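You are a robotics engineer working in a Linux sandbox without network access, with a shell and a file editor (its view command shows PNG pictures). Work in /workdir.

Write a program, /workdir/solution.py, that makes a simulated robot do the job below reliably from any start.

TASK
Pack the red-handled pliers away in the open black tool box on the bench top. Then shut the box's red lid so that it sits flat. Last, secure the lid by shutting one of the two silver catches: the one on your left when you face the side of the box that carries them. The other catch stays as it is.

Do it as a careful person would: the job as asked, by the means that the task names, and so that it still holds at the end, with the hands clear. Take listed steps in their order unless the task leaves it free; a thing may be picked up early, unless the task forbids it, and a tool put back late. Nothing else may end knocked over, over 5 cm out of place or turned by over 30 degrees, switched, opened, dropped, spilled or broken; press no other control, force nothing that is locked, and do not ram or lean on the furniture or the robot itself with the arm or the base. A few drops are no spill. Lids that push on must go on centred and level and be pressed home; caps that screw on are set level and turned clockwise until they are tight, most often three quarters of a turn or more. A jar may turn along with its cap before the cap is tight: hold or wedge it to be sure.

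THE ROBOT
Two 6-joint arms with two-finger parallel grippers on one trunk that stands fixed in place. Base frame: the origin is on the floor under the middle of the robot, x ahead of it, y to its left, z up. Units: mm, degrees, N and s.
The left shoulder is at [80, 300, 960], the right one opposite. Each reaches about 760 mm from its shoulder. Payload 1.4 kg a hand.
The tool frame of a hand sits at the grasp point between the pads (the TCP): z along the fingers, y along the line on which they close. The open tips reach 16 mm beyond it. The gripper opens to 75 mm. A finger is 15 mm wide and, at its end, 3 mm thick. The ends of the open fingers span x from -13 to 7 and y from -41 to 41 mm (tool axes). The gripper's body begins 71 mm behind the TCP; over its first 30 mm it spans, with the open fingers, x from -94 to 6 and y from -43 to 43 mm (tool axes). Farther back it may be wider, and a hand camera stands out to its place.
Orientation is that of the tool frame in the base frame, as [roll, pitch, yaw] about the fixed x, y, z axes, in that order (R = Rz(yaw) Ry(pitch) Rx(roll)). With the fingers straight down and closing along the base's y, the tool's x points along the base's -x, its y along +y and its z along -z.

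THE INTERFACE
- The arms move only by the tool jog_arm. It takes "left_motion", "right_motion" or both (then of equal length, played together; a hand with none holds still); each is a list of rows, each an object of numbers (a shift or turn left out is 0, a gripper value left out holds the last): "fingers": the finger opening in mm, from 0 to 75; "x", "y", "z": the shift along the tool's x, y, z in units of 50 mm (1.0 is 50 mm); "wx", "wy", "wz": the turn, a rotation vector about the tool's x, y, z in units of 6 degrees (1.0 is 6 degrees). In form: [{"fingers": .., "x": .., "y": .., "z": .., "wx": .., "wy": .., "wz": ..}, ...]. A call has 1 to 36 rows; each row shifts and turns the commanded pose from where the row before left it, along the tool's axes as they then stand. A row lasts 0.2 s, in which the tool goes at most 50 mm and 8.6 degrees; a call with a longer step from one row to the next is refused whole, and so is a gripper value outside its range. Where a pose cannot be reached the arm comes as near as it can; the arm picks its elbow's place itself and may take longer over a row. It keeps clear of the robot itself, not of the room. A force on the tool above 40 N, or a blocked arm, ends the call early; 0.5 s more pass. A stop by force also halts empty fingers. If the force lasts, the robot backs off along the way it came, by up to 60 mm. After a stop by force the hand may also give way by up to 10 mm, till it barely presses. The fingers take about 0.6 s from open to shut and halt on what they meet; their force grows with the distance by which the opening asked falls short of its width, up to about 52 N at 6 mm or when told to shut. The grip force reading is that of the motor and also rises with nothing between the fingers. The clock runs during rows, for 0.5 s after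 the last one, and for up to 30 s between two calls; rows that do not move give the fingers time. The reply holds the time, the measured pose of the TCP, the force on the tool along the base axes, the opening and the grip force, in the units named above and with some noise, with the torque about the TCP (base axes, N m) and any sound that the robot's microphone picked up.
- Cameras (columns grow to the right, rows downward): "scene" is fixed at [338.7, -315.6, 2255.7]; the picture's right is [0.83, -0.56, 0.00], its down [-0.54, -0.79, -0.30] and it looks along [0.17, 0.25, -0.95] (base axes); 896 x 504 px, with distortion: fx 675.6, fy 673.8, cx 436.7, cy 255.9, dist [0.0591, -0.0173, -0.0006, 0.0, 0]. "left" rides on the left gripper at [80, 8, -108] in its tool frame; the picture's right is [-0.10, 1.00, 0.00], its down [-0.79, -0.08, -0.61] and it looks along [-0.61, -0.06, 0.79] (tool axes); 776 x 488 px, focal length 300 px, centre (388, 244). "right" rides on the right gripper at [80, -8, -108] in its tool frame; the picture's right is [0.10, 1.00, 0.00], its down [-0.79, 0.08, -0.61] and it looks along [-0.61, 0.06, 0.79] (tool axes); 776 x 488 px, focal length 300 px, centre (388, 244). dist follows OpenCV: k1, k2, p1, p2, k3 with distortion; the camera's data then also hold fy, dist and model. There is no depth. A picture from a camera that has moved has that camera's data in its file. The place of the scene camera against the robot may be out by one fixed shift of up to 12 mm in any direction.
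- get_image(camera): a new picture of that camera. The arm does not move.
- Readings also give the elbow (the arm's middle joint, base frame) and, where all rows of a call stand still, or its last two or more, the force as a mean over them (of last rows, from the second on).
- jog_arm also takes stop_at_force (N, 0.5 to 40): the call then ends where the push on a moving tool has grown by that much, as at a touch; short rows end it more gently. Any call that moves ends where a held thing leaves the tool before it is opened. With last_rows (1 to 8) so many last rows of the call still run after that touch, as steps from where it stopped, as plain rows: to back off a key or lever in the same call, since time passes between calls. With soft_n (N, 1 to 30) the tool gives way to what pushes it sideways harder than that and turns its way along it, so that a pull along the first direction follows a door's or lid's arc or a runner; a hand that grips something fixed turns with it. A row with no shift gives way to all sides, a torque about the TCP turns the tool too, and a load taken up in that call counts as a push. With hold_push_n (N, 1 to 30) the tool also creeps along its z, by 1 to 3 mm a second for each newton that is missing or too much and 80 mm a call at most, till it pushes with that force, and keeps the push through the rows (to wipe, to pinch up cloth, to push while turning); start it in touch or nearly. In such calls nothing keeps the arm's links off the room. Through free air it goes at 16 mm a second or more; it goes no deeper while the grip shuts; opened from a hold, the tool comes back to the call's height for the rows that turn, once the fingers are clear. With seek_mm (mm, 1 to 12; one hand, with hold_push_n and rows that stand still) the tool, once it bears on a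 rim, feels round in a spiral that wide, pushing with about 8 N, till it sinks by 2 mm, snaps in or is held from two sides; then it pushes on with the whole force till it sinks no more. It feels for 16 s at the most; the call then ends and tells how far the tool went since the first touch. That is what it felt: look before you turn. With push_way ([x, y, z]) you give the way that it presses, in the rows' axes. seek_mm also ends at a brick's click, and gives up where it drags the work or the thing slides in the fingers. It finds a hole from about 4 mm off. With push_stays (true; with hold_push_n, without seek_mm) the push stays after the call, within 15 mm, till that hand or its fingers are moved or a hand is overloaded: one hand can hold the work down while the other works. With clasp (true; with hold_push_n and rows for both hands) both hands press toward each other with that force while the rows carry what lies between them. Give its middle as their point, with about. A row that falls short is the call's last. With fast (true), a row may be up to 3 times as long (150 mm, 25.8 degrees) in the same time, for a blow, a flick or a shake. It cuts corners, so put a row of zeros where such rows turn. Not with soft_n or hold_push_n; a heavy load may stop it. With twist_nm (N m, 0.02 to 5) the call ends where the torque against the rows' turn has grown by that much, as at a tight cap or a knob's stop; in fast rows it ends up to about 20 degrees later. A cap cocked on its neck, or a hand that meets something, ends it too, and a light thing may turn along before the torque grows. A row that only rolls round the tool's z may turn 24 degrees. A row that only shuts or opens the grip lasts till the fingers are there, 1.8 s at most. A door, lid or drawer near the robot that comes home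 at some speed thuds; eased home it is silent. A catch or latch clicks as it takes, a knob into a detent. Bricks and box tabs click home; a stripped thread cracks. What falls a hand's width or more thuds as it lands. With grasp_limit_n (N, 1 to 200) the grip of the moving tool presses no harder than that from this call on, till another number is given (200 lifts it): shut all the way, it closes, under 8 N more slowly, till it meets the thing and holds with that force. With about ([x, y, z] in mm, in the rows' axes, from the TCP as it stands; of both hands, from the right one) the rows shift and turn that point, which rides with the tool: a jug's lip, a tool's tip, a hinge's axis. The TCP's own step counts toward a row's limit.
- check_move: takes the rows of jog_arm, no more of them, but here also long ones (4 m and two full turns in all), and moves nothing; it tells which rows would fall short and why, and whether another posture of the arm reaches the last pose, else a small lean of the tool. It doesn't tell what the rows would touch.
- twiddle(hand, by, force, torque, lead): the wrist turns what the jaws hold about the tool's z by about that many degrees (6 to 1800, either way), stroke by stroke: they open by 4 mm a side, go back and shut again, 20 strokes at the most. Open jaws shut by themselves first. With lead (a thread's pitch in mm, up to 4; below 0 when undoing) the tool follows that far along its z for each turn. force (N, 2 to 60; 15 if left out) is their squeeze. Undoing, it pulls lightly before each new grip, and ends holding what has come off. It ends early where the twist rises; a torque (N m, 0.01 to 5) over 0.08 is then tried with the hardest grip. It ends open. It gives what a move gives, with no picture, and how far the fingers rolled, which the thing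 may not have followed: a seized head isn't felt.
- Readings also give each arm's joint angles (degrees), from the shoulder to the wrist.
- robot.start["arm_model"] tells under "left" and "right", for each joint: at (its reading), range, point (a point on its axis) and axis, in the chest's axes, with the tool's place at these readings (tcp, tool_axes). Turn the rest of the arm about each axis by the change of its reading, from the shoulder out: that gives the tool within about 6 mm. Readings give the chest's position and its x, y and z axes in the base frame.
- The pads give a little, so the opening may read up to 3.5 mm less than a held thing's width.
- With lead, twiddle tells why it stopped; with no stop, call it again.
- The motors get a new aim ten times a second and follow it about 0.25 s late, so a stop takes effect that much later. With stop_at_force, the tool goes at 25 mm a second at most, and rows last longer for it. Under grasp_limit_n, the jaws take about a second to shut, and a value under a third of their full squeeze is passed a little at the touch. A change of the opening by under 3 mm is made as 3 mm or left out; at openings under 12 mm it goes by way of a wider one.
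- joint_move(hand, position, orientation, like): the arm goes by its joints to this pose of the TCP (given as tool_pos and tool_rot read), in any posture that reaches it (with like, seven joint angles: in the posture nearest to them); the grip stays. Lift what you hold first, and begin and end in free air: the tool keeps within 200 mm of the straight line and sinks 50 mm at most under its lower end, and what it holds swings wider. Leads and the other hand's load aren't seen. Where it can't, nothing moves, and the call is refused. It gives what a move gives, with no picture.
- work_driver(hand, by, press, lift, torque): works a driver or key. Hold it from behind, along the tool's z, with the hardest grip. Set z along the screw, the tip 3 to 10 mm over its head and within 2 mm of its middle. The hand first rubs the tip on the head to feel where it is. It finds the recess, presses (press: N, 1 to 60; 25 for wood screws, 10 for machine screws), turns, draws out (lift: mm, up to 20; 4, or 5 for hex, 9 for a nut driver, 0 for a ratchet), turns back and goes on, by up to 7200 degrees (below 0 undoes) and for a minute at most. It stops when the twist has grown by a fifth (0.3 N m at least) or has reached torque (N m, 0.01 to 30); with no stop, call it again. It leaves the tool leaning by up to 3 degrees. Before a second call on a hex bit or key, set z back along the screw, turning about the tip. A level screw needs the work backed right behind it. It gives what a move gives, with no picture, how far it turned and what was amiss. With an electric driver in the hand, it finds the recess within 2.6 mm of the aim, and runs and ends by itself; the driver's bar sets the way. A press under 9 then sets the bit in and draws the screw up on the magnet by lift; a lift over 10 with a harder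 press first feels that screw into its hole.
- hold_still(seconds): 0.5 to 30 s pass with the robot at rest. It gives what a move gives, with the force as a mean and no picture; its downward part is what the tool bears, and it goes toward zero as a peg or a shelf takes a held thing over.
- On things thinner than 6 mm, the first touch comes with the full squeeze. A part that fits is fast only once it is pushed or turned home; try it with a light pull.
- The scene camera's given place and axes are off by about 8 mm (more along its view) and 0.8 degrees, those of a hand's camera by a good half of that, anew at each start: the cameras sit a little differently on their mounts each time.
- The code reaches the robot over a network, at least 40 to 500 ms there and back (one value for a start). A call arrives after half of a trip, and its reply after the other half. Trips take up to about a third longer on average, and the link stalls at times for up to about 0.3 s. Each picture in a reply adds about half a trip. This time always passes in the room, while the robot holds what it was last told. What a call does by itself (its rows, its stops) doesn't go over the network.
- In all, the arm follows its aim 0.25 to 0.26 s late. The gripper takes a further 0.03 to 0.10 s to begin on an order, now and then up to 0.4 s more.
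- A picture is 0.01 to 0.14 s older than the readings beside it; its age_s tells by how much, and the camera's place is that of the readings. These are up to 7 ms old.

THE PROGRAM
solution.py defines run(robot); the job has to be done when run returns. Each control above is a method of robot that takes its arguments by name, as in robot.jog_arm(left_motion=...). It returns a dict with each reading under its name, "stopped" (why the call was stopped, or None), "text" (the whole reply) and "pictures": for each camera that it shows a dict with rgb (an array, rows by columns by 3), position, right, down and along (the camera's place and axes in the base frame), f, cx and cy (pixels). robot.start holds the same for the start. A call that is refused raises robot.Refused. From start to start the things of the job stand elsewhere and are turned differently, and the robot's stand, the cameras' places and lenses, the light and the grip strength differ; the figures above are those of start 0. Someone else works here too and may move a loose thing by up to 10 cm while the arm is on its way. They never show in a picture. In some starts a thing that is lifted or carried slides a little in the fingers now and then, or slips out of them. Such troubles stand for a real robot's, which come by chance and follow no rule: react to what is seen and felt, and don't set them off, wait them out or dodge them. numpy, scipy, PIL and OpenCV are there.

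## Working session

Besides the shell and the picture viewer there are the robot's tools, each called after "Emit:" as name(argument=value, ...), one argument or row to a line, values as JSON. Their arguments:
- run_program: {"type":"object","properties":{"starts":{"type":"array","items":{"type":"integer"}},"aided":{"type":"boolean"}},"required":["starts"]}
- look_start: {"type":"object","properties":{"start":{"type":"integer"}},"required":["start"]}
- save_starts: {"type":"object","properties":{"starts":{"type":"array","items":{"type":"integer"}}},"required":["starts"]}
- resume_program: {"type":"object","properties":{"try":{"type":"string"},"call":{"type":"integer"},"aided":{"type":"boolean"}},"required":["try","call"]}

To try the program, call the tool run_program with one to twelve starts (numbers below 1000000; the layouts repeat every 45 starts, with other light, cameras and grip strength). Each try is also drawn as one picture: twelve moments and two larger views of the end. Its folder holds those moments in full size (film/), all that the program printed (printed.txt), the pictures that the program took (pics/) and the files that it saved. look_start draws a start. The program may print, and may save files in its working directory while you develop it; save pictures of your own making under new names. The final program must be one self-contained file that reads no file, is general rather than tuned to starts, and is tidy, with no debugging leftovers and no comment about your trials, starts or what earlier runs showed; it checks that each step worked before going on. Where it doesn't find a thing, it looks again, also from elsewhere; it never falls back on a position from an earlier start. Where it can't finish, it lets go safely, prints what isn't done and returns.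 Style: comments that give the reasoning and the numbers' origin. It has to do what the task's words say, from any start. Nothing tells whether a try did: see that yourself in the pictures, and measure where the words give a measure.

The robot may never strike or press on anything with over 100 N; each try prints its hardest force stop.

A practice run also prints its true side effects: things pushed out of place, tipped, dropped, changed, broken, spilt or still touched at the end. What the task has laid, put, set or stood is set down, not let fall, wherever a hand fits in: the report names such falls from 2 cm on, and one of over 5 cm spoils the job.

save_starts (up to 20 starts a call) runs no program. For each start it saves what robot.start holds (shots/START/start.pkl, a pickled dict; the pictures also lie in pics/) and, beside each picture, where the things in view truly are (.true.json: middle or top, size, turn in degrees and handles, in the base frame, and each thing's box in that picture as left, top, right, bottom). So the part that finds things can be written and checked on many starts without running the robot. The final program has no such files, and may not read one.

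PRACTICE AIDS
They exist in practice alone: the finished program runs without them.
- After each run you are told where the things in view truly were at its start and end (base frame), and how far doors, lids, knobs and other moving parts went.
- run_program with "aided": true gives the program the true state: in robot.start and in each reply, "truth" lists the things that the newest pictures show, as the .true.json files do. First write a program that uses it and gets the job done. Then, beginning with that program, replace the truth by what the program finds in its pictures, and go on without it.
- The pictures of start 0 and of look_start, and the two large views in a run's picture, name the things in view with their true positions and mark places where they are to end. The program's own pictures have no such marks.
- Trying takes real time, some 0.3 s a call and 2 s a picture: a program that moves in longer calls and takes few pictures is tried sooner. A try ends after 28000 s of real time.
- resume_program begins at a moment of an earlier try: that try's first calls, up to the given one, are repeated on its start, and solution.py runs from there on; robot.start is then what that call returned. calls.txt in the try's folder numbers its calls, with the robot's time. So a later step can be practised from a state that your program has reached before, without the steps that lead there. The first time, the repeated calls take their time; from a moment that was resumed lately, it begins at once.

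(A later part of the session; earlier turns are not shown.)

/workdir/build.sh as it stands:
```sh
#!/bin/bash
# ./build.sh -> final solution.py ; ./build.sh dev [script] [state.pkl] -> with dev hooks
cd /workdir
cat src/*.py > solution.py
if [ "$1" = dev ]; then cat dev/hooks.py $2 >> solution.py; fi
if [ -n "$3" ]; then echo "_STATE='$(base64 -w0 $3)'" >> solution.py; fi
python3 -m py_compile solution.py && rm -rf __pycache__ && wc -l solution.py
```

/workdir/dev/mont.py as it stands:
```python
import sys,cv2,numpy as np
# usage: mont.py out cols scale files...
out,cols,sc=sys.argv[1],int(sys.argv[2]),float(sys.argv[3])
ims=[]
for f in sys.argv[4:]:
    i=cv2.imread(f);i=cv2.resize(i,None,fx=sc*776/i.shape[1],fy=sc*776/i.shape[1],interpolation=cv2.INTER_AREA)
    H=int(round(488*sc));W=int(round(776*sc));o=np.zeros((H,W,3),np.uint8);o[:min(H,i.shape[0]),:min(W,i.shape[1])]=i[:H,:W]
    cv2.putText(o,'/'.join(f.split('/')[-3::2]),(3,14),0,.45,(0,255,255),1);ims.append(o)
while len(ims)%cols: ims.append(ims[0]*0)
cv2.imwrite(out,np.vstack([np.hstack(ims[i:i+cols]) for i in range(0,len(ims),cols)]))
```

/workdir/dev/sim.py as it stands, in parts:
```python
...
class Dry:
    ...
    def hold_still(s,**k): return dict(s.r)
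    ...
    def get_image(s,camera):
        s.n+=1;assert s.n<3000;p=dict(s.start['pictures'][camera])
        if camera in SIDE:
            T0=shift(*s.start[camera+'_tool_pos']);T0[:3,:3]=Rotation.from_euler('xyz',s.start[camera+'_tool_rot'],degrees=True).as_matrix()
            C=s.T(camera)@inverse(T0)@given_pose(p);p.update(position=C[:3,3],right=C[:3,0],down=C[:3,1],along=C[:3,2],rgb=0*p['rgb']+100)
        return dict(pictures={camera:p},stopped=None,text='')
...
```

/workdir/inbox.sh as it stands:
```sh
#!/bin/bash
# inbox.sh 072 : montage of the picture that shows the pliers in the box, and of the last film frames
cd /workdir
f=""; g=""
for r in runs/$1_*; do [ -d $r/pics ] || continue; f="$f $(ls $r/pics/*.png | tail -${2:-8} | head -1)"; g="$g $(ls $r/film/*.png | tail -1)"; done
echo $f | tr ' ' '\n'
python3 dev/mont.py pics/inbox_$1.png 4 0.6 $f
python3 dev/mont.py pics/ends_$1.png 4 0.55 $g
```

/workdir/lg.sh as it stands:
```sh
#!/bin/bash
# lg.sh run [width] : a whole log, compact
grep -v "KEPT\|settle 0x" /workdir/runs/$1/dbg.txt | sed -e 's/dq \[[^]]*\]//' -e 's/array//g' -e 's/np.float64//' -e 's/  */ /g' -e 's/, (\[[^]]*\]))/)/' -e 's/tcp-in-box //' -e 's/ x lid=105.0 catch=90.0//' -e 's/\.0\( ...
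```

```bash
cd /workdir && ./inbox.sh 083 >/dev/null; sed -n 1,140p dev/hooks.py | cut -c1-170; ./build.sh dev
```

```text
# ======== DEV ONLY
import threading as _th,os as _os,pickle as _pk,time as _time
_t=_th.Timer(2700,lambda:(print('WATCHDOG',flush=True),_os._exit(3)));_t.daemon=True;_t.start()
np.set_printoptions(precision=1,suppress=True,linewidth=220)
def dbg(*a):
    with open('dbg.txt','a') as f: print(*a,file=f)
def _extra(l): return [x for x in l['text'].split('\n') if x and not x.startswith(('stops so far','clock','left_','right_','chest','left joints','right joints','stopped')
class _Count:
    def __init__(s,r): s._r=r;s.start=r.start;s.n=0;s.truth=r.start.get('truth');s.np=0
    def __getattr__(s,k):
        f=getattr(s._r,k)
        if k=='Refused': return f
        def g(**kw):
            s.n+=1;r=f(**kw)
            if 'truth' in r and r['truth']: s.truth=r['truth']
            return r
        return g
_ri=Rig.__init__
def _init(s,robot): _ri(s,_Count(robot))
Rig.__init__=_init
_jog=Rig.jog
def jog(s,mo,**o):
    ok=_jog(s,mo,**o);l=s.reading
    if not ok or _extra(l): dbg(f"   #{s.robot.n} {list(mo)} STOP/TEXT",l['stopped'],_extra(l))
    return ok
Rig.jog=jog
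_fol=Rig.follow
def follow(s,hand,path,pace=30,push=(0,0,0),**o):
    ok=_fol(s,hand,path,pace,push,**o);l=s.reading;T=s.arm(hand).tool(path[-1])
    dbg(f"   #{s.robot.n} t={l['clock']:.0f} {hand[0]} to",T[:3,3],'err',s.tool(hand)[:3,3]-T[:3,3],'dq',s.angles(hand)-path[-1],'F',l[hand+'_wrist_force'],'w',l[hand+'_w
    return ok
Rig.follow=follow
_gr=Rig.grip
def grip(s,hand,*a,**o):
    w=_gr(s,hand,*a,**o);dbg(f"   #{s.robot.n} grip {hand}",a,o,'->',w,s.reading[hand+'_grip_force']);return w
Rig.grip=grip
def _overlay(view,match):
    im=(255*(np.clip(view.rgb[...,::-1],0,255)/255.)**.75).astype(np.uint8);hid=view.hidden>0;im[hid]=im[hid]*.8+(40,0,0)
    if match is not None:
        P,o,k=match.visible()
        if len(P):
            P=match.bend(match.d,P);u=view.pixels(carry(match.place(match.d),P));n=unit(view.pixels(carry(match.place(match.d),P+o))-u);off,st=match.edges(u,n,k,2)
            for a,b,c in zip(u,off,st): cv2.circle(im,tuple((a*16).astype(int).tolist()),20,(0,255,0) if abs(b)<1.6 and c>.15 else (255,0,255) if c>.15 else (0,255,255),-
    return im
_ms=[]
_ob=Belief.observe
def observe(s,*a,**k):
    m,b=_ob(s,*a,**k);_ms.append((m,b));return m,b
Belief.observe=observe
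def _taken(s):
    t=[m for m,b in _ms if b is s.belief];return t[0] if t else (max([m for m,b in _ms],key=lambda m:m.found) if _ms else None)
_lk=Sight.look
def look(s,camera,*a,**k):
    _ms.clear();T0=s.tool(camera) if camera in SIDE else np.eye(4);B0=s.box
    v=_lk(s,camera,*a,**k);m=_taken(s);T1=s.tool(camera) if camera in SIDE else np.eye(4)
    dbg(f" #{s.robot.n} look {camera}",v.has_box,m and (int(m.found),m.seen,m.d),'tries',len(_ms),'box',s.belief.x[BOX],'tcp-in-box moved',(inverse(s.box)@T1)[:3,3]-(inve
    cv2.imwrite(f'v{s.robot.n:03d}_{camera}.jpg',_overlay(v,m));return v
Sight.look=look
_fp=Sight.find_pliers
def find_pliers(s,view,*a,**k):
    _ms.clear();ok=_fp(s,view,*a,**k);m=_taken(s)
    dbg(f" #{s.robot.n} pliers",ok,m and (int(m.found),m.seen),'tries',len(_ms),s.belief.x[PLIERS],round(s.spread),[(t['centre'],t['yaw']) for t in (s.robot.truth or []) 
    cv2.imwrite(f'v{s.robot.n:03d}_pliers.jpg',_overlay(view,m));return ok
Sight.find_pliers=find_pliers
_lm=Rig.learn_mount
def learn_mount(s,hand,views):
    _ms.clear();ok=_lm(s,hand,views);m=_taken(s);dbg(' mount',hand,ok,int(m.found),m.seen,s.belief.x[MOUNT[hand]]);return ok
Rig.learn_mount=learn_mount
def snap(s,*cams):
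    for c in cams:
        r=s.robot.get_image(camera=c);cv2.imwrite(f'v{s.robot.n:03d}_snap_{c}.jpg',r['pictures'][c]['rgb'][...,::-1])
    dbg(f' #{s.robot.n} truth',*[f"{t['name'][-5:]}={t['now']}" if 'now' in t else f"{t['name'][-6:]}@{[round(v) for v in t['centre']]}/{t.get('yaw')}/{t.get('tilt')}" fo
_st=Rig.settle
def settle(s,hand,tool,*a):
    n=s.robot.n;_st(s,hand,tool,*a);dbg(f'   #{s.robot.n} settle {s.robot.n-n}x err',s.tool(hand)[:3,3]-tool[:3,3])
Rig.settle=settle
def keep(s,**extra):
    d={k:v for k,v in s.__dict__.items() if k not in('robot','belief')};d['reading']={k:v for k,v in s.reading.items() if k!='pictures'}
    _pk.dump((d,s.belief.x,s.belief.covariance,extra),open(f'state_{s.robot.n}.pkl','wb'));dbg('  KEPT',s.robot.n)
def resume(cls,robot):
    import base64
    d,x,c,extra=_pk.loads(base64.b64decode(_STATE));s=cls.__new__(cls);s.__dict__.update(d);s.belief=Belief(x,c);s.robot=_Count(robot);return s,extra

_fl=Sight.fit_lid
def fit_lid(s,camera):
    _ms.clear();ok=_fl(s,camera);dbg(f' #{s.robot.n} fit_lid',ok,s.lid,[(int(m.found),m.seen) for m,b in _ms],s.belief.x[BOX]);m=_taken(s);cv2.imwrite(f'v{s.robot.n:03d}_
Sight.fit_lid=fit_lid
def _wrap(name):
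    f=globals()[name]
    def g(arms,*a,**k):
        if name in('pick_up','nudge','hand_over','lay_down','take_lid'): keep(arms)
        dbg('==',name,f'#{arms.robot.n}',*[x if np.ndim(x)<2 else '' for x in (a if name!='nudge' else a[0])]);r=f(arms,*a,**k)
        if arms.robot.truth: snap(arms,'scene')
        return r
    globals()[name]=g
for _n in ('take_lid','lower_lid','raise_catch','press_catch','shut_catch','hold_box','nudge','pick_up','hand_over','lay_down'):
    if _n in globals(): _wrap(_n)

_sq=Rig.squeeze
def squeeze(s,forces):
    ok=_sq(s,forces);dbg(f'   #{s.robot.n} squeeze',*[(h,round(float(length(f))),carry(inverse(s.box)@s.tool(h),[(0,0,16)])[0]) for h,f in forces.items()]);return ok
Rig.squeeze=squeeze

_sl=see_load
def see_load(arms,*a):
    _ms.clear();L=arms.load['right'];ok=_sl(arms,*a);m=_taken(arms);dbg(f' #{arms.robot.n} see_load',m.good,int(m.found),m.seen,[int(x.found) for x,_ in _ms],'moved',diff
    cv2.imwrite(f'v{arms.robot.n:03d}_load.jpg',_overlay(m.view,m))
    if arms.robot.truth: snap(arms,'scene')
    return ok
_ss=see_swing
def see_swing(arms,hand):
    L=arms.load[hand];ms=[];M0=Match.__init__
    def mi(s,*a): M0(s,*a);ms.append(s)
    Match.__init__=mi
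    try: ok=_ss(arms,hand)
    finally: Match.__init__=M0
    b=max(ms[:-1],key=lambda m:m.found*m.share);dbg(f' #{arms.robot.n} see_swing',hand,ok,'best',int(b.found),b.seen,'as is',int(ms[-1].found),ms[-1].seen,'moved',differe
    cv2.imwrite(f'v{arms.robot.n:03d}_swing.jpg',_overlay(b.view,b if ok else ms[-1]));return ok
see_load.__name__='see_load'
for _n in ('plan_landing',):
    def _w(f=globals()[_n],n=_n):
        def g(*a):
            r=f(*a)
            import inspect
            if 'rate_lays' not in [x.function for x in inspect.stack()[:4]]: dbg('  ',n,a[1],round(float(r[1]),1),'points',len(r[0]),'steep',round(np.degrees(np.arcsin(ab
            return r
        return g
    globals()[_n]=_w()

_at=attempt
def attempt(arms,step,*more):
    t=_at(arms,step,*more)
    if t: dbg('TROUBLE',step.__name__,t);print('trouble:',t)
    return t
_fa=Rig.fix_aim
def fix_aim(s,hand): _fa(s,hand);dbg(f'   #{s.robot.n} fix_aim',hand,not s.astray[hand])
Rig.fix_aim=fix_aim
STEPS=[(globals()[f.__name__] if f.__name__!='g' else f,n) for f,n in STEPS]
2024 solution.py
```

Emit:
run_program(
  starts=[2052],
  aided=true,
)

```text
start 2052: the program ran to its end; ended at 390 s after 140 calls; force stops 0; side effects: none; picture: runs/084_start2052/film.png
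truly, at the start (base frame, mm): pliers middle [684.0, -181.0, 868.0], turned -75.0 degrees; tool box top [685.0, 169.0, 863.0], turned -8.0 degrees; tool box lid middle [710.0, 343.0, 1078.0], turned to 105.0 degrees (shut 0.0, open 105.0); tool box left catch middle [554.0, 43.0, 939.0], turned to 90.0 degrees (shut 0.0, open 90.0); oily hose clamp middle [630.0, -426.0, 866.0], turned 0.0 degrees; rubber mallet middle [600.0, 500.0, 889.0], turned -80.0 degrees; oily hose clamp middle [630.0, -556.0, 866.0], turned 0.0 degrees; tool box middle [685.0, 169.0, 921.0], turned -8.0 degrees
truly, at the end (base frame, mm): tool box lid middle [685.0, 165.0, 1026.0], turned to -0.0 degrees (shut 0.0, open 105.0); tool box left catch middle [557.0, 66.0, 986.0], turned to 0.0 degrees (shut 0.0, open 90.0); rubber mallet middle [600.0, 500.0, 889.0], turned -80.0 degrees; oily hose clamp middle [630.0, -426.0, 866.0], turned 0.0 degrees; oily hose clamp middle [630.0, -556.0, 866.0], turned 0.0 degrees
truly, parts that move: tool box lid turns from 0 (shut) to 105 (open) degrees: 105 at the start, -0 to 105 on the way, -0 at the end; tool box left catch turns from 0 (shut) to 90 (open) degrees: 90 at the start, 0 to 90 on the way, 0 at the end; tool box right catch turns from 0 (shut) to 90 (open) degrees: 90 at the start, 90 to 90 on the way, 90 at the end; ultrasonic bath timer knob turns from 0 (shut) to 270 (open) degrees: 0 at the start, 0 to 0 on the way, 0 at the end
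```

```bash
cd /workdir && cat > solution.py <<'EOF'
def run(robot):
    print(robot.start['stopped']); print(robot.start['text'])
    for c in ('scene','right','left'):
        robot.get_image(camera=c)
    r=robot.hold_still(seconds=1); print(r['text'])
EOF
./lg.sh 084_start2052 150 | sed -n 25,110p
```

```text
 #22 pliers True (88, 92) tries 8 [ 678.4 -195.1 283.7] 1 [([684, -181, 868], -75)]
 #23 t=73 r to [ 600.4 -226.7 1010.9] err [-0.7 0.4 0.7] F [-5.9, 0.7, -1.7] w 75 
 #24 look right False (0, 0) tries 1 box [679.2 162.4 -9. ] moved [0. 0. 0.] [0.2 0.4 0.1 3.7 1.7 0. ] [ 2. -1.4 -0.6]
 #24 pliers True (87, 92) tries 1 [ 681.1 -190.5 284.3] 0 [([684, -181, 868], -75)]
== nudge #24 [ 1 -22 1 0 65] [ 0. 48. -45.]
 #25 grip right (0,) {} -> 0 39.2
 #26 t=84 r to [ 700.1 -162.2 909.1] err [-0.3 0.9 5.7] F [-6.2, -2.1, 0.1] w 0 
 #27 settle 1x err [ 2.1 -1. 0.1]
 #28 t=89 r to [ 711.7 -159.7 872.4] err [2.2 0.6 1.6] F [-9.5, -2.4, -0.5] w 0 
 #29 t=91 r to [ 714. -159.1 873.9] err [ 0.3 -0.2 -1.1] F [-9.6, -2.8, 2.2] w 0 ('push', [0, 0, -2])
 #30 t=95 r to [ 640.7 -174.3 872.8] err [6.6 0.7 0. ] F [8.7, 2.2, 2] w 0 ('push', [-2, -0, -2])
 #31 t=98 r to [ 647.4 -173.6 872.9] err [ 0.8 -0.5 1.3] F [-1, 0, 0.1] w 0 
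 #32 t=100 r to [ 636.3 -176.8 910.5] err [ -1.8 0.4 -10.6] F [4.7, 0.6, -0.5] w 0 
 #33 truth pliers@[626, -195, 868]/-73.0/1 ol box@[685, 169, 921]/-8.0/0
 #34 t=105 r to [ 557.9 -179.2 991.9] err [-1.2 0.7 -0.9] F [0.7, 0.3, 2] w 0 
 #35 look right True (51, 61) tries 1 box [679.4 162.4 -8.8] moved [0. 2. 0.5] [0.2 0.5 0.1 3.5 1.7 0. ] [ 0.6 -0.9 -0.8]
 #35 pliers True (76, 77) tries 1 [ 622.8 -201.3 -73.9] 0 [([626, -195, 868], -73)]
== nudge #35 [ 1 -44 1 0 40] [ 0. 40. 0.]
 #36 grip right (0,) {} -> 0 39.5
 #37 t=116 r to [ 637.1 -150.8 911.7] err [ 0.1 -0.6 3.2] F [-6.5, -1.1, -1.5] w 0 
 #38 settle 1x err [-0.1 1. 2. ]
 #39 t=120 r to [ 647.1 -148.3 873.4] err [-0.9 -0. 2.5] F [-4.2, -1.6, 1.5] w 0 
 #40 t=122 r to [ 646.2 -148.3 876. ] err [ 0.3 -0.5 -1.4] F [5.3, 1.4, 5.7] w 0 ('push', [0, 0, -2])
 #41 t=126 r to [ 600. -154.7 874.5] err [6.6 3.1 0.1] F [7.2, 1.6, 1.4] w 0 ('push', [-2, -0, -2])
 #42 t=128 r to [ 606.6 -151.6 874.7] err [ 0.8 -0.4 1.2] F [0.3, -0.8, 0.9] w 0 
 #43 t=131 r to [ 597.1 -154.5 913.7] err [-2. -0.1 -8.9] F [-0.5, 0.3, -1.2] w 0 
 #44 truth pliers@[621, -205, 868]/-42.0/1 ol box@[685, 169, 921]/-8.0/0
 #45 t=137 r to [ 549.3 -260.7 1000.4] err [-0.9 0.5 0.4] F [-6.2, 0.6, -2.5] w 0 
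 #46 look right False (15, 20) tries 1 box [680.9 161.8 -8.8] moved [0. 0. 0.] [ 0.1 0.5 0.1 3.5 1.7 -0. ] [ 2.3 -1.5 -0.8]
 #46 pliers True (86, 92) tries 1 [ 616. -211.7 -43. ] 0 [([621, -205, 868], -42)]
== pick_up #46 [-46. 0. 38. 0.]
 #47 grip right ((75),) {} -> 74.8 0.0
 #48 t=144 r to [ 569.9 -168.8 912.5] err [1.3 1.9 1.9] F [-3, -1.7, -0.2] w 74.8 
 #49 look right False (0, 0) tries 1 box [679.8 161.6 -8.8] moved [0. 0. 0.] [0.1 0.5 0.1 3.5 1.7 0. ] [ 0.7 -1.4 -1.1]
 #49 pliers True (72, 92) tries 9 [ 618.5 -209.7 -43. ] 0 [([621, -205, 868], -42)]
 #50 t=149 r to [ 572.5 -166.7 912.5] err [0.5 1.3 1.1] F [4.2, 2, 2] w 74.8 
 #51 t=152 r to [ 579.7 -173.4 873.9] err [0.8 1. 2.5] F [-1.3, 0.1, 1.7] w 74.6 
 #52 t=154 r to [ 580.5 -172.4 876.4] err [-0.6 0.4 -1. ] F [-4.8, -1.4, 1.9] w 74.6 ('push', [0, 0, -2])
 #53 grip right (0,) {} -> 54.1 57.6
 #54 t=159 r to [ 572.5 -166.7 912.5] err [-0.8 1.3 -3.7] F [-0.4, -1.1, -3.3] w 54.1 
 #55 truth pliers@[614, -200, 898]/-43.0/0 ol box@[685, 169, 921]/-8.0/0
 plan_landing right -23.4 points 1 steep 5 tilt [51, 51]
== hand_over #55 0 
 #56 grip left (75,) {} -> 75 0.1
 #57 t=170 r to [ 572.1 -230.9 964.5] err [-0.6 -0.7 -1.2] F [0.6, 1.3, 1] w 54.2 
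 #58 t=175 l to [ 469.4 -126.9 1077.2] err [ 2.9 -1.7 0.2] F [0.5, 0, 0.6] w 75 
 #59 see_swing right False best 46 78 as is 49 78 moved [ 0. 0. -0. 0. -0. 0.]
 #60 see_load True 72 92 [56, 72, 78] moved [ 1.3 -5.1 -3.8 1.4 -3.2 0.6] pliers at [ 595.1 -184.8 981.3]
 #61 truth pliers@[607, -183, 981]/77.0/66 ol box@[685, 169, 921]/-8.0/0
 #62 t=186 l to [ 565.5 -91. 1037.7] err [ 0.2 -0.6 -5. ] F [2.6, -3.7, 0.7] w 75 
 #63 see_load True 67 92 [67] moved [-0.4 -0.1 0.9 -0.3 -0.5 -0.8] pliers at [ 593.1 -185.6 981. ]
 #64 truth pliers@[607, -183, 980]/77.0/66 ol box@[685, 169, 921]/-8.0/0
 #65 t=190 l to [ 583.7 -113.5 1019.4] err [1.3 1.6 3.1] F [-6.6, 5.2, -1.8] w 75 
 #66 settle 1x err [ 0. -0.1 2.7]
 #67 t=194 l to [ 604.4 -134.3 1000.3] err [-0.8 0.2 1.8] F [-7, 6.4, -1.7] w 75 
 #68 grip left (0,) {} -> 24 58.5
 #69 t=198 l to [ 603.2 -134.1 1001.5] err [ 0.8 -1.2 2.4] F [-0.9, 3.1, -1.3] w 24 
 #70 t=201 r to [ 571.1 -233.5 963.3] err [-0. -0.7 -1.3] F [1.4, -0.3, 1.8] w 54.1 
 #71 grip right (75,) {} -> 75 0.0
 #72 t=206 r to [ 519.2 -263.5 968.7] err [0.9 0.5 0.1] F [3.4, 0.4, -1.2] w 75 
 #73 t=212 r to [ 270. -340. 1010.] err [-0.8 0.2 -0.5] F [-1.7, -1.8, -3.8] w 75 
 #74 truth pliers@[606, -185, 978]/77.0/66 ol box@[685, 169, 921]/-8.0/0
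 plan_landing left 23 points 1 steep 4 tilt [36, 36]
== lay_down #74 left 
 plan_landing left 23 points 1 steep 4 tilt [36, 36]
 #75 t=221 l to [ 639.6 143.3 1137. ] err [-1.7 0.4 -6.1] F [-7.2, 2.7, -6.6] w 24 
 #76 see_swing left False best 15 27 as is 13 29 moved [ 0. -0. -0. -0. 0. -0.]
 #77 look left True (65, 65) tries 1 box [680.2 161.9 -8.8] moved [-1.9 -2.1 -2.5] [ 0.1 0.3 0.1 4.1 -1.7 -0.3] [ 7.5 -0.5 -0.9]
 #78 t=226 l to [ 640.2 143.6 1137. ] err [-1.5 -0.8 -3. ] F [-0.1, 0.2, -1.4] w 24 
 #79 t=228 l to [ 653.9 145. 1089. ] err [-2.3 -0.5 -8.3] F [2.3, -1.6, 0.2] w 24 
 #80 t=231 l to [ 663.7 148. 1040.1] err [-3.7 0.2 -3.9] F [1.9, -0.2, 1.3] w 24 
 #81 t=233 l to [669.5 152.4 990.8] err [-2.3 0. -6.4] F [2.2, -1.9, -1.2] w 24 
 #82 t=236 l to [671.2 158. 941.5] err [-3.1 0.4 -1.6] F [-1.1, -0.9, -0.8] w 24 
 #83 t=238 l to [668.9 164.5 892.4] err [-2.5 -0.1 -9.1] F [6.9, -1.8, 0.7] w 24 
 #84 t=240 l to [667.3 166.7 876.9] err [-1.5 -1.9 4.7] F [-8.6, 0.9, -1.7] w 24 
 #85 t=243 l to [665.8 164.8 881.6] err [-0.7 -0.5 -2.1] F [-13.7, 3.1, 2.1] w 24 ('push', [0, 0, -4])
 #86 grip left (0, 2) {} -> 24.7 5.7
 #87 t=247 l to [667.3 166.7 876.9] err [-0.6 -1.6 4. ] F [3, -0.7, 4.8] w 24.7 ('push', [0, 0, -3])
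 #88 grip left (42,) {} -> 41.7 0.1
 #89 t=256 l to [ 640.2 143.6 1137. ] err [-0.3 1.3 3.5] F [-3.8, 1.6, -2.9] w 41.7 
 #90 truth pliers@[732, 165, 872]/164.0/1 ol box@[685, 169, 921]/-8.0/0
 #91 t=262 l to [ 513.8 141.1 1083. ] err [ 0.1 0.1 -2.8] F [4.1, -2, 2.5] w 41.7 
 #92 look left True (59, 62) tries 1 box [680.3 162. -8.7] moved [-0.3 0.3 1.3] [ 0.1 0.3 0.1 4. -1.5 -0.2] [ 7.1 -0.4 -0.3]
 #92 pliers True (67, 92) tries 16 [723. 148.4 162.5] 0 [([732, 165, 872], 164)]
 #93 t=270 l to [ 389.5 260.6 1156. ] err [ 0.4 -0.6 -3.4] F [2.7, -1.7, 2] w 41.7 
 #94 look left True (159, 175) tries 1 box [677.7 162.4 -8.5] moved [3.4 1.5 0.9] [ 0.1 0.3 0.1 3.7 -1.6 -0.3] [ 6.6 -0.1 -0. ]
```

Emit:
resume_program(
  try="083_start2052",
  call=45,
  aided=true,
)

```text
start 2052: the program ran to its end; ended at 151 s after 4 calls; force stops 1, the hardest at 40 N; side effects: none; picture: runs/085_start2052/film.png
truly, at the start (base frame, mm): pliers middle [684.0, -181.0, 868.0], turned -75.0 degrees; tool box top [685.0, 169.0, 863.0], turned -8.0 degrees; tool box lid middle [710.0, 343.0, 1078.0], turned to 105.0 degrees (shut 0.0, open 105.0); tool box left catch middle [554.0, 43.0, 939.0], turned to 90.0 degrees (shut 0.0, open 90.0); oily hose clamp middle [630.0, -426.0, 866.0], turned 0.0 degrees; rubber mallet middle [600.0, 500.0, 889.0], turned -80.0 degrees; oily hose clamp middle [630.0, -556.0, 866.0], turned 0.0 degrees; tool box middle [685.0, 169.0, 921.0], turned -8.0 degrees
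truly, at the end (base frame, mm): pliers middle [630.0, -198.0, 868.0], turned -61.0 degrees; tool box top [685.0, 169.0, 863.0], turned -8.0 degrees; tool box lid middle [710.0, 343.0, 1078.0], turned to 105.0 degrees (shut 0.0, open 105.0); tool box left catch middle [554.0, 43.0, 939.0], turned to 90.0 degrees (shut 0.0, open 90.0); oily hose clamp middle [630.0, -426.0, 866.0], turned 0.0 degrees; tool box right catch middle [775.0, 12.0, 939.0], turned to 90.0 degrees (shut 0.0, open 90.0); oily hose clamp middle [630.0, -556.0, 866.0], turned 0.0 degrees; rubber mallet middle [600.0, 500.0, 889.0], turned -80.0 degrees; tool box middle [685.0, 169.0, 921.0], turned -8.0 degrees; ultrasonic bath timer knob middle [906.0, -554.0, 892.0], turned to 0.0 degrees (shut 0.0, open 270.0)
truly, parts that move: tool box lid turns from 0 (shut) to 105 (open) degrees: 105 at the start, 105 to 105 on the way, 105 at the end; tool box left catch turns from 0 (shut) to 90 (open) degrees: 90 at the start, 90 to 90 on the way, 90 at the end; tool box right catch turns from 0 (shut) to 90 (open) degrees: 90 at the start, 90 to 90 on the way, 90 at the end; ultrasonic bath timer knob turns from 0 (shut) to 270 (open) degrees: 0 at the start, 0 to 0 on the way, 0 at the end
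stopped in row 5 (right hand): the force on the tool passed its limit at 40 N (the readings are from after the stop); the commanded pose is now the measured one
clock: 147.2
left_tool_pos: [281.7, 347.0, 1009.8]
left_tool_rot: [178.2, 13.6, -169.7]
left_wrist_force: [0.1, -0.1, -0.8]
left_moment: [0.0, -0.01, -0.01]
left_width: 75.0
left_grip_force: 0.2
left_joint angles: [-10.6, -12.4, 0.0, 108.0, 70.8, 91.7, -0.3]
left_elbow: [24.0, 292.9, 1218.1]
right_tool_pos: [650.4, -233.3, 898.6]
right_tool_rot: [163.6, 42.6, 106.3]
right_wrist_force: [-9.2, -2.8, -8.0]
right_moment: [-0.08, 0.04, -0.02]
right_width: 49.6
right_grip_force: 0.0
right_joint angles: [13.5, 65.7, 0.0, 27.9, 62.5, 129.4, 72.1]
right_elbow: [313.0, -239.1, 1068.9]
right joints allow a turn about the tool's z of: [40.0, 0.0]
chest position: [-0.1, -0.0, 959.9]
chest axes: [[1.0, 0.0, 0.0], [0.0, 1.0, 0.0], [0.0, 0.0, 1.0]]
stops so far: 1, the hardest at 40 N
stopped in row 5 (right hand): the force on the tool passed its limit at 40 N (the readings are from after the stop); the commanded pose is now the measured one
clock: 151.1
left_tool_pos: [281.7, 347.0, 1009.9]
left_tool_rot: [178.2, 13.6, -169.7]
left_wrist_force: [-0.5, -0.1, -0.4]
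left_mean force: [0.13, 0.18, -0.11]
left_moment: [0.0, 0.05, 0.0]
left_width: 75.0
left_grip_force: 0.0
left_joint angles: [-10.6, -12.4, 0.0, 108.0, 70.8, 91.7, -0.3]
left_elbow: [24.0, 292.9, 1218.1]
right_tool_pos: [657.1, -231.6, 910.8]
right_tool_rot: [159.9, 42.6, 104.0]
right_wrist_force: [11.3, 3.9, -0.4]
right_mean force: [12.09, 4.21, 0.81]
right_moment: [-0.08, 0.06, -0.04]
right_width: 49.6
right_grip_force: 0.1
right_joint angles: [13.5, 64.3, 0.0, 28.5, 60.3, 129.3, 71.9]
right_elbow: [311.2, -240.1, 1074.1]
chest position: [-0.1, -0.0, 959.9]
chest axes: [[1.0, 0.0, 0.0], [0.0, 1.0, 0.0], [0.0, 0.0, 1.0]]
stops so far: 1, the hardest at 40 N
```

Emit:
resume_program(
  try="083_start2052",
  call=47,
  aided=true,
)

```text
start 2052: the program ran to its end; ended at 155 s after 4 calls; force stops 2, the hardest at 40 N; side effects: none; picture: runs/086_start2052/film.png
truly, at the start (base frame, mm): pliers middle [684.0, -181.0, 868.0], turned -75.0 degrees; tool box top [685.0, 169.0, 863.0], turned -8.0 degrees; tool box lid middle [710.0, 343.0, 1078.0], turned to 105.0 degrees (shut 0.0, open 105.0); tool box left catch middle [554.0, 43.0, 939.0], turned to 90.0 degrees (shut 0.0, open 90.0); oily hose clamp middle [630.0, -426.0, 866.0], turned 0.0 degrees; rubber mallet middle [600.0, 500.0, 889.0], turned -80.0 degrees; oily hose clamp middle [630.0, -556.0, 866.0], turned 0.0 degrees; tool box middle [685.0, 169.0, 921.0], turned -8.0 degrees
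truly, at the end (base frame, mm): pliers middle [629.0, -199.0, 868.0], turned -59.0 degrees; tool box top [685.0, 169.0, 863.0], turned -8.0 degrees; tool box lid middle [710.0, 343.0, 1078.0], turned to 105.0 degrees (shut 0.0, open 105.0); tool box left catch middle [554.0, 43.0, 939.0], turned to 90.0 degrees (shut 0.0, open 90.0); oily hose clamp middle [630.0, -426.0, 866.0], turned 0.0 degrees; tool box right catch middle [775.0, 12.0, 939.0], turned to 90.0 degrees (shut 0.0, open 90.0); oily hose clamp middle [630.0, -556.0, 866.0], turned 0.0 degrees; rubber mallet middle [600.0, 500.0, 889.0], turned -80.0 degrees; tool box middle [685.0, 169.0, 921.0], turned -8.0 degrees; ultrasonic bath timer knob middle [906.0, -554.0, 892.0], turned to 0.0 degrees (shut 0.0, open 270.0)
truly, parts that move: tool box lid turns from 0 (shut) to 105 (open) degrees: 105 at the start, 105 to 105 on the way, 105 at the end; tool box left catch turns from 0 (shut) to 90 (open) degrees: 90 at the start, 90 to 90 on the way, 90 at the end; tool box right catch turns from 0 (shut) to 90 (open) degrees: 90 at the start, 90 to 90 on the way, 90 at the end; ultrasonic bath timer knob turns from 0 (shut) to 270 (open) degrees: 0 at the start, 0 to 0 on the way, 0 at the end
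stopped in row 4 (right hand): the force on the tool passed its limit at 40 N (the readings are from after the stop); the commanded pose is now the measured one
clock: 150.4
left_tool_pos: [281.7, 347.1, 1009.9]
left_tool_rot: [178.2, 13.6, -169.7]
left_wrist_force: [0.3, -0.1, -0.7]
left_moment: [0.0, -0.02, -0.01]
left_width: 75.0
left_grip_force: 0.2
left_joint angles: [-10.7, -12.4, 0.0, 108.0, 70.8, 91.7, -0.3]
left_elbow: [24.0, 292.9, 1218.1]
right_tool_pos: [642.5, -234.9, 888.0]
right_tool_rot: [167.3, 42.9, 109.0]
right_wrist_force: [3.3, 1.4, -3.3]
right_moment: [-0.1, 0.04, -0.06]
right_width: 49.6
right_grip_force: 0.0
right_joint angles: [13.7, 66.2, 0.0, 28.6, 63.8, 129.9, 71.8]
right_elbow: [314.0, -238.1, 1065.9]
right joints allow a turn about the tool's z of: [40.0, 0.0]
chest position: [-0.1, -0.0, 959.9]
chest axes: [[1.0, 0.0, 0.0], [0.0, 1.0, 0.0], [0.0, 0.0, 1.0]]
stops so far: 2, the hardest at 40 N
stopped in row 4 (right hand): the force on the tool passed its limit at 40 N (the readings are from after the stop); the commanded pose is now the measured one
clock: 154.5
left_tool_pos: [281.7, 347.0, 1009.9]
left_tool_rot: [178.2, 13.6, -169.7]
left_wrist_force: [-0.7, -1.0, -0.1]
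left_mean force: [0.21, -0.02, -0.05]
left_moment: [-0.02, -0.01, -0.01]
left_width: 75.0
left_grip_force: 0.1
left_joint angles: [-10.6, -12.4, 0.0, 108.0, 70.8, 91.7, -0.3]
left_elbow: [24.0, 292.9, 1218.1]
right_tool_pos: [644.7, -234.4, 890.7]
right_tool_rot: [166.0, 43.0, 108.1]
right_wrist_force: [11.4, 4.5, 0.2]
right_mean force: [12.2, 4.03, 1.03]
right_moment: [-0.11, 0.06, -0.07]
right_width: 49.6
right_grip_force: 0.0
right_joint angles: [13.7, 65.2, 0.0, 30.3, 62.2, 129.9, 71.8]
right_elbow: [312.1, -238.9, 1071.0]
chest position: [-0.1, -0.0, 959.9]
chest axes: [[1.0, 0.0, 0.0], [0.0, 1.0, 0.0], [0.0, 0.0, 1.0]]
stops so far: 2, the hardest at 40 N
```

Emit:
resume_program(
  try="083_start2052",
  call=80,
  aided=true,
)

```text
start 2052: the program ran to its end; ended at 245 s after 4 calls; force stops 5, the hardest at 40 N; side effects: pliers is still touched; pliers/arm is still touched; picture: runs/087_start2052/film.png
truly, at the start (base frame, mm): pliers middle [684.0, -181.0, 868.0], turned -75.0 degrees; tool box top [685.0, 169.0, 863.0], turned -8.0 degrees; tool box lid middle [710.0, 343.0, 1078.0], turned to 105.0 degrees (shut 0.0, open 105.0); tool box left catch middle [554.0, 43.0, 939.0], turned to 90.0 degrees (shut 0.0, open 90.0); oily hose clamp middle [630.0, -426.0, 866.0], turned 0.0 degrees; rubber mallet middle [600.0, 500.0, 889.0], turned -80.0 degrees; oily hose clamp middle [630.0, -556.0, 866.0], turned 0.0 degrees; tool box middle [685.0, 169.0, 921.0], turned -8.0 degrees
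truly, at the end (base frame, mm): pliers middle [623.0, -189.0, 969.0], turned 89.0 degrees; tool box top [685.0, 169.0, 863.0], turned -8.0 degrees; tool box lid middle [710.0, 343.0, 1078.0], turned to 105.0 degrees (shut 0.0, open 105.0); tool box left catch middle [554.0, 43.0, 939.0], turned to 90.0 degrees (shut 0.0, open 90.0); oily hose clamp middle [630.0, -426.0, 866.0], turned 0.0 degrees; tool box right catch middle [775.0, 12.0, 939.0], turned to 90.0 degrees (shut 0.0, open 90.0); rubber mallet middle [600.0, 500.0, 889.0], turned -80.0 degrees; tool box middle [685.0, 169.0, 921.0], turned -8.0 degrees
truly, parts that move: tool box lid turns from 0 (shut) to 105 (open) degrees: 105 at the start, 105 to 105 on the way, 105 at the end; tool box left catch turns from 0 (shut) to 90 (open) degrees: 90 at the start, 90 to 90 on the way, 90 at the end; tool box right catch turns from 0 (shut) to 90 (open) degrees: 90 at the start, 90 to 90 on the way, 90 at the end; ultrasonic bath timer knob turns from 0 (shut) to 270 (open) degrees: 0 at the start, 0 to 0 on the way, 0 at the end
None
clock: 241.2
left_tool_pos: [281.8, 347.0, 1010.0]
left_tool_rot: [178.2, 13.6, -169.7]
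left_wrist_force: [0.1, -0.1, -0.7]
left_moment: [0.0, -0.01, -0.01]
left_width: 75.0
left_grip_force: 0.2
left_joint angles: [-10.6, -12.4, 0.0, 108.0, 70.8, 91.7, -0.3]
left_elbow: [24.0, 292.9, 1218.1]
right_tool_pos: [596.7, -246.7, 974.3]
right_tool_rot: [-99.7, 25.4, -51.0]
right_wrist_force: [4.7, -1.0, -3.7]
right_moment: [-0.12, 0.12, -0.07]
right_width: 54.1
right_grip_force: 57.9
right_joint angles: [-4.1, 24.6, 0.0, 120.0, -41.9, 43.4, -73.6]
right_elbow: [190.0, -309.1, 1199.9]
right joints allow a turn about the tool's z of: [190.0, -40.0]
chest position: [-0.1, -0.0, 959.9]
chest axes: [[1.0, 0.0, 0.0], [0.0, 1.0, 0.0], [0.0, 0.0, 1.0]]
stops so far: 5, the hardest at 40 N
clock: 245.2
left_tool_pos: [281.8, 346.9, 1010.0]
left_tool_rot: [178.2, 13.6, -169.7]
left_wrist_force: [-0.7, -1.1, 0.0]
left_mean force: [0.24, -0.06, 0.03]
left_moment: [-0.02, -0.01, -0.01]
left_width: 75.0
left_grip_force: 0.1
left_joint angles: [-10.6, -12.4, 0.0, 108.0, 70.8, 91.7, -0.3]
left_elbow: [24.0, 292.9, 1218.1]
right_tool_pos: [596.5, -246.5, 974.3]
right_tool_rot: [-99.7, 25.4, -51.0]
right_wrist_force: [4.6, -0.6, -3.1]
right_mean force: [4.51, -0.54, -3.18]
right_moment: [-0.12, 0.14, -0.09]
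right_width: 54.1
right_grip_force: 57.8
right_joint angles: [-4.1, 24.6, 0.0, 120.1, -41.9, 43.4, -73.6]
right_elbow: [190.0, -309.1, 1199.9]
chest position: [-0.1, -0.0, 959.9]
chest axes: [[1.0, 0.0, 0.0], [0.0, 1.0, 0.0], [0.0, 0.0, 1.0]]
stops so far: 5, the hardest at 40 N
```

```bash
cd /workdir && ./build.sh && md5sum solution.py && ls runs/085_start2052/pics runs/086_start2052/pics | grep png | tr '\n' ' '; python3 dev/mont.py pics/q2052.png 3 0.75 runs/083_start2052/pics/{059_right,063_right}.png $(ls runs/085_start2052/pics/*_scene.png | tail -1) $(ls runs/085_start2052/pics/*_right.png | tail -1) $(ls runs/086_start2052/pics/*_right.png | tail -1) runs/083_start2052/pics/082_right.png
```

```text
1884 solution.py
95b01c6fcab6557c0058d68a026437cb  solution.py
066_scene.png 067_right.png 068_left.png 070_scene.png 071_right.png 072_left.png 
```

View /workdir/pics/q2052.png

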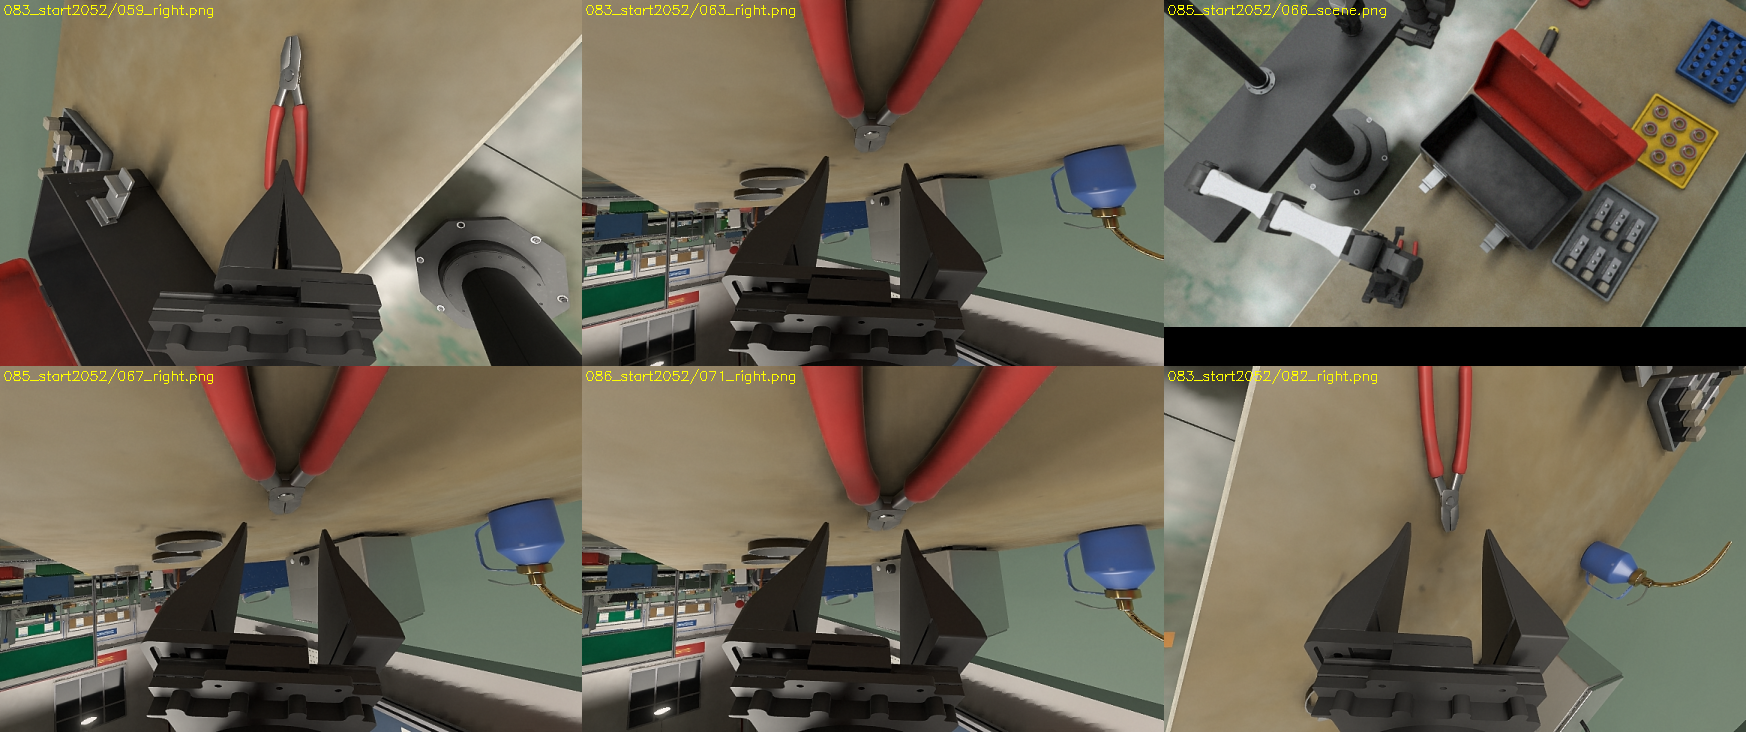

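View /workdir/pics/inbox_083.png

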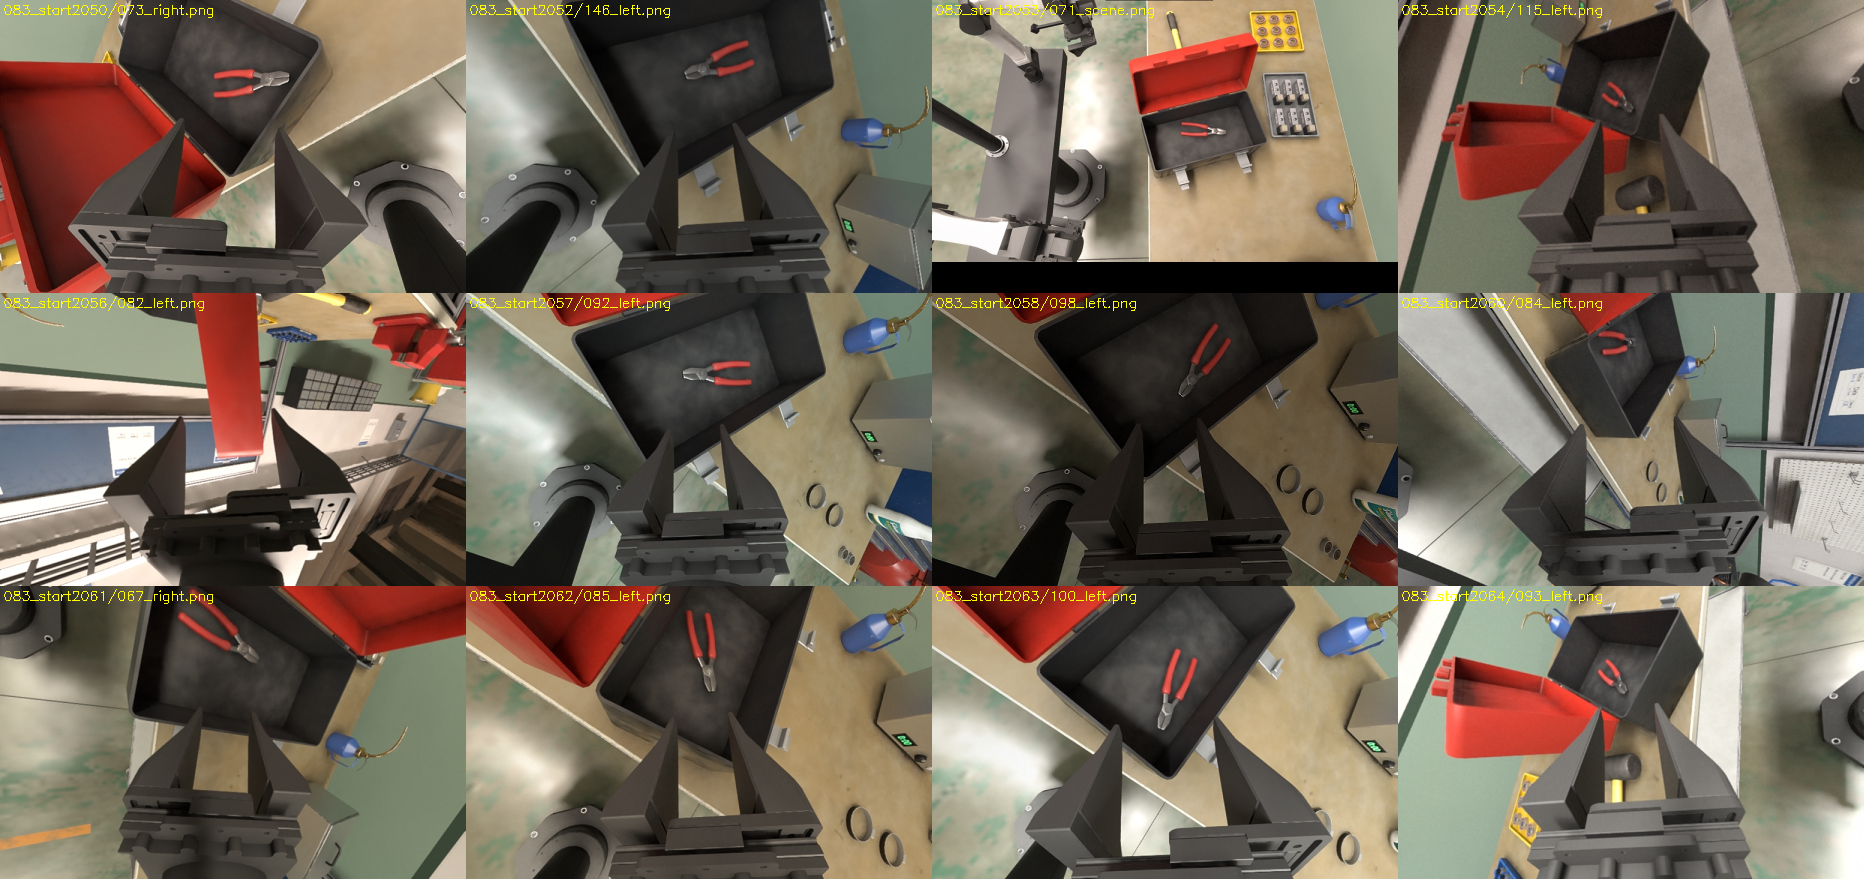

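View /workdir/pics/ends_083.png

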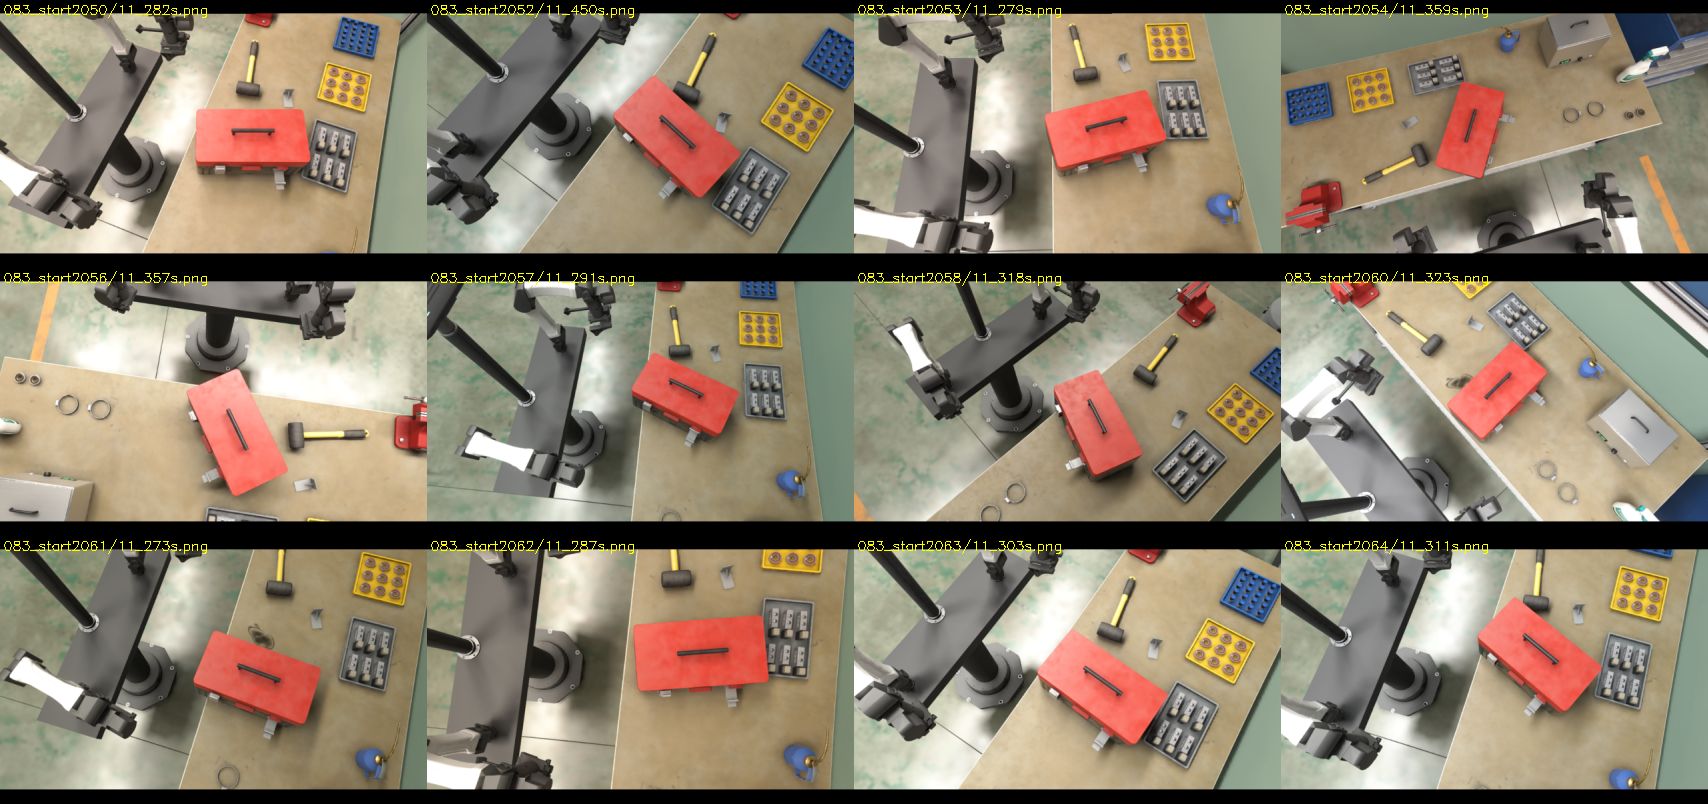

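```bash
cd /workdir && md5sum solution.py && for s in 2053 2054 2056 2060 2064; do echo $s $(ls runs/083_start$s/pics | grep png | tail -16 | sed 's/.png//'); done; grep -c joint_move runs/08[23]_*/calls.txt | tr '\n' ' '; python3 -c "
done={s%45 for s in list(range(2025,2035))+[2048,2049,2050,2052,2053,2054,2056,2057,2058,2060,2061,2062,2063,2064]}
print([2025+l for l in range(44) if l not in done])"
```

```text
95b01c6fcab6557c0058d68a026437cb  solution.py
2053 027_right 030_scene 033_right 037_right 047_right 048_right 066_right 069_right 071_scene 074_left 075_left 079_left 094_left 095_left 098_left 105_right
2054 070_right 071_left 074_left 088_left 089_left 108_left 110_left 113_scene 115_left 116_left 120_left 132_left 133_left 136_left 137_scene 145_right
2056 039_scene 042_right 046_right 055_right 056_right 073_right 077_left 078_left 082_left 097_left 098_left 102_left 109_right 134_scene 137_left 143_right
2060 028_right 031_scene 034_right 048_right 052_right 061_right 062_right 080_right 084_left 085_left 088_left 090_scene 107_left 108_left 111_left 117_right
2064 038_right 052_right 053_left 056_left 069_left 070_left 089_left 092_left 093_left 096_left 097_scene 110_left 111_left 114_left 116_scene 121_right
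runs/082_start2025/calls.txt:0 runs/082_start2026/calls.txt:2 runs/082_start2027/calls.txt:2 runs/082_start2028/calls.txt:2 runs/082_start2029/calls.txt:2 runs/082_start2030/calls.txt:2 runs/082_start2031/calls.txt:0 runs/082_start2032/calls.txt:0 runs/082_start2033/calls.txt:2 runs/082_start2034/calls.txt:2 runs/082_start2048/calls.txt:2 runs/082_start2049/calls.txt:2 runs/083_start2050/calls.txt:2 runs/083_start2052/calls.txt:4 runs/083_start2053/calls.txt:2 runs/083_start2054/calls.txt:2 runs/083_start2056/calls.txt:4 runs/083_start2057/calls.txt:0 runs/083_start2058/calls.txt:2 runs/083_start2060/calls.txt:2 runs/083_start2061/calls.txt:2 runs/083_start2062/calls.txt:2 runs/083_start2063/calls.txt:2 runs/083_start2064/calls.txt:2 [2035, 2036, 2037, 2038, 2039, 2040, 2041, 2042, 2043, 2044, 2045, 2046, 2047, 2051, 2055, 2059, 2065, 2066, 2067, 2068]
```

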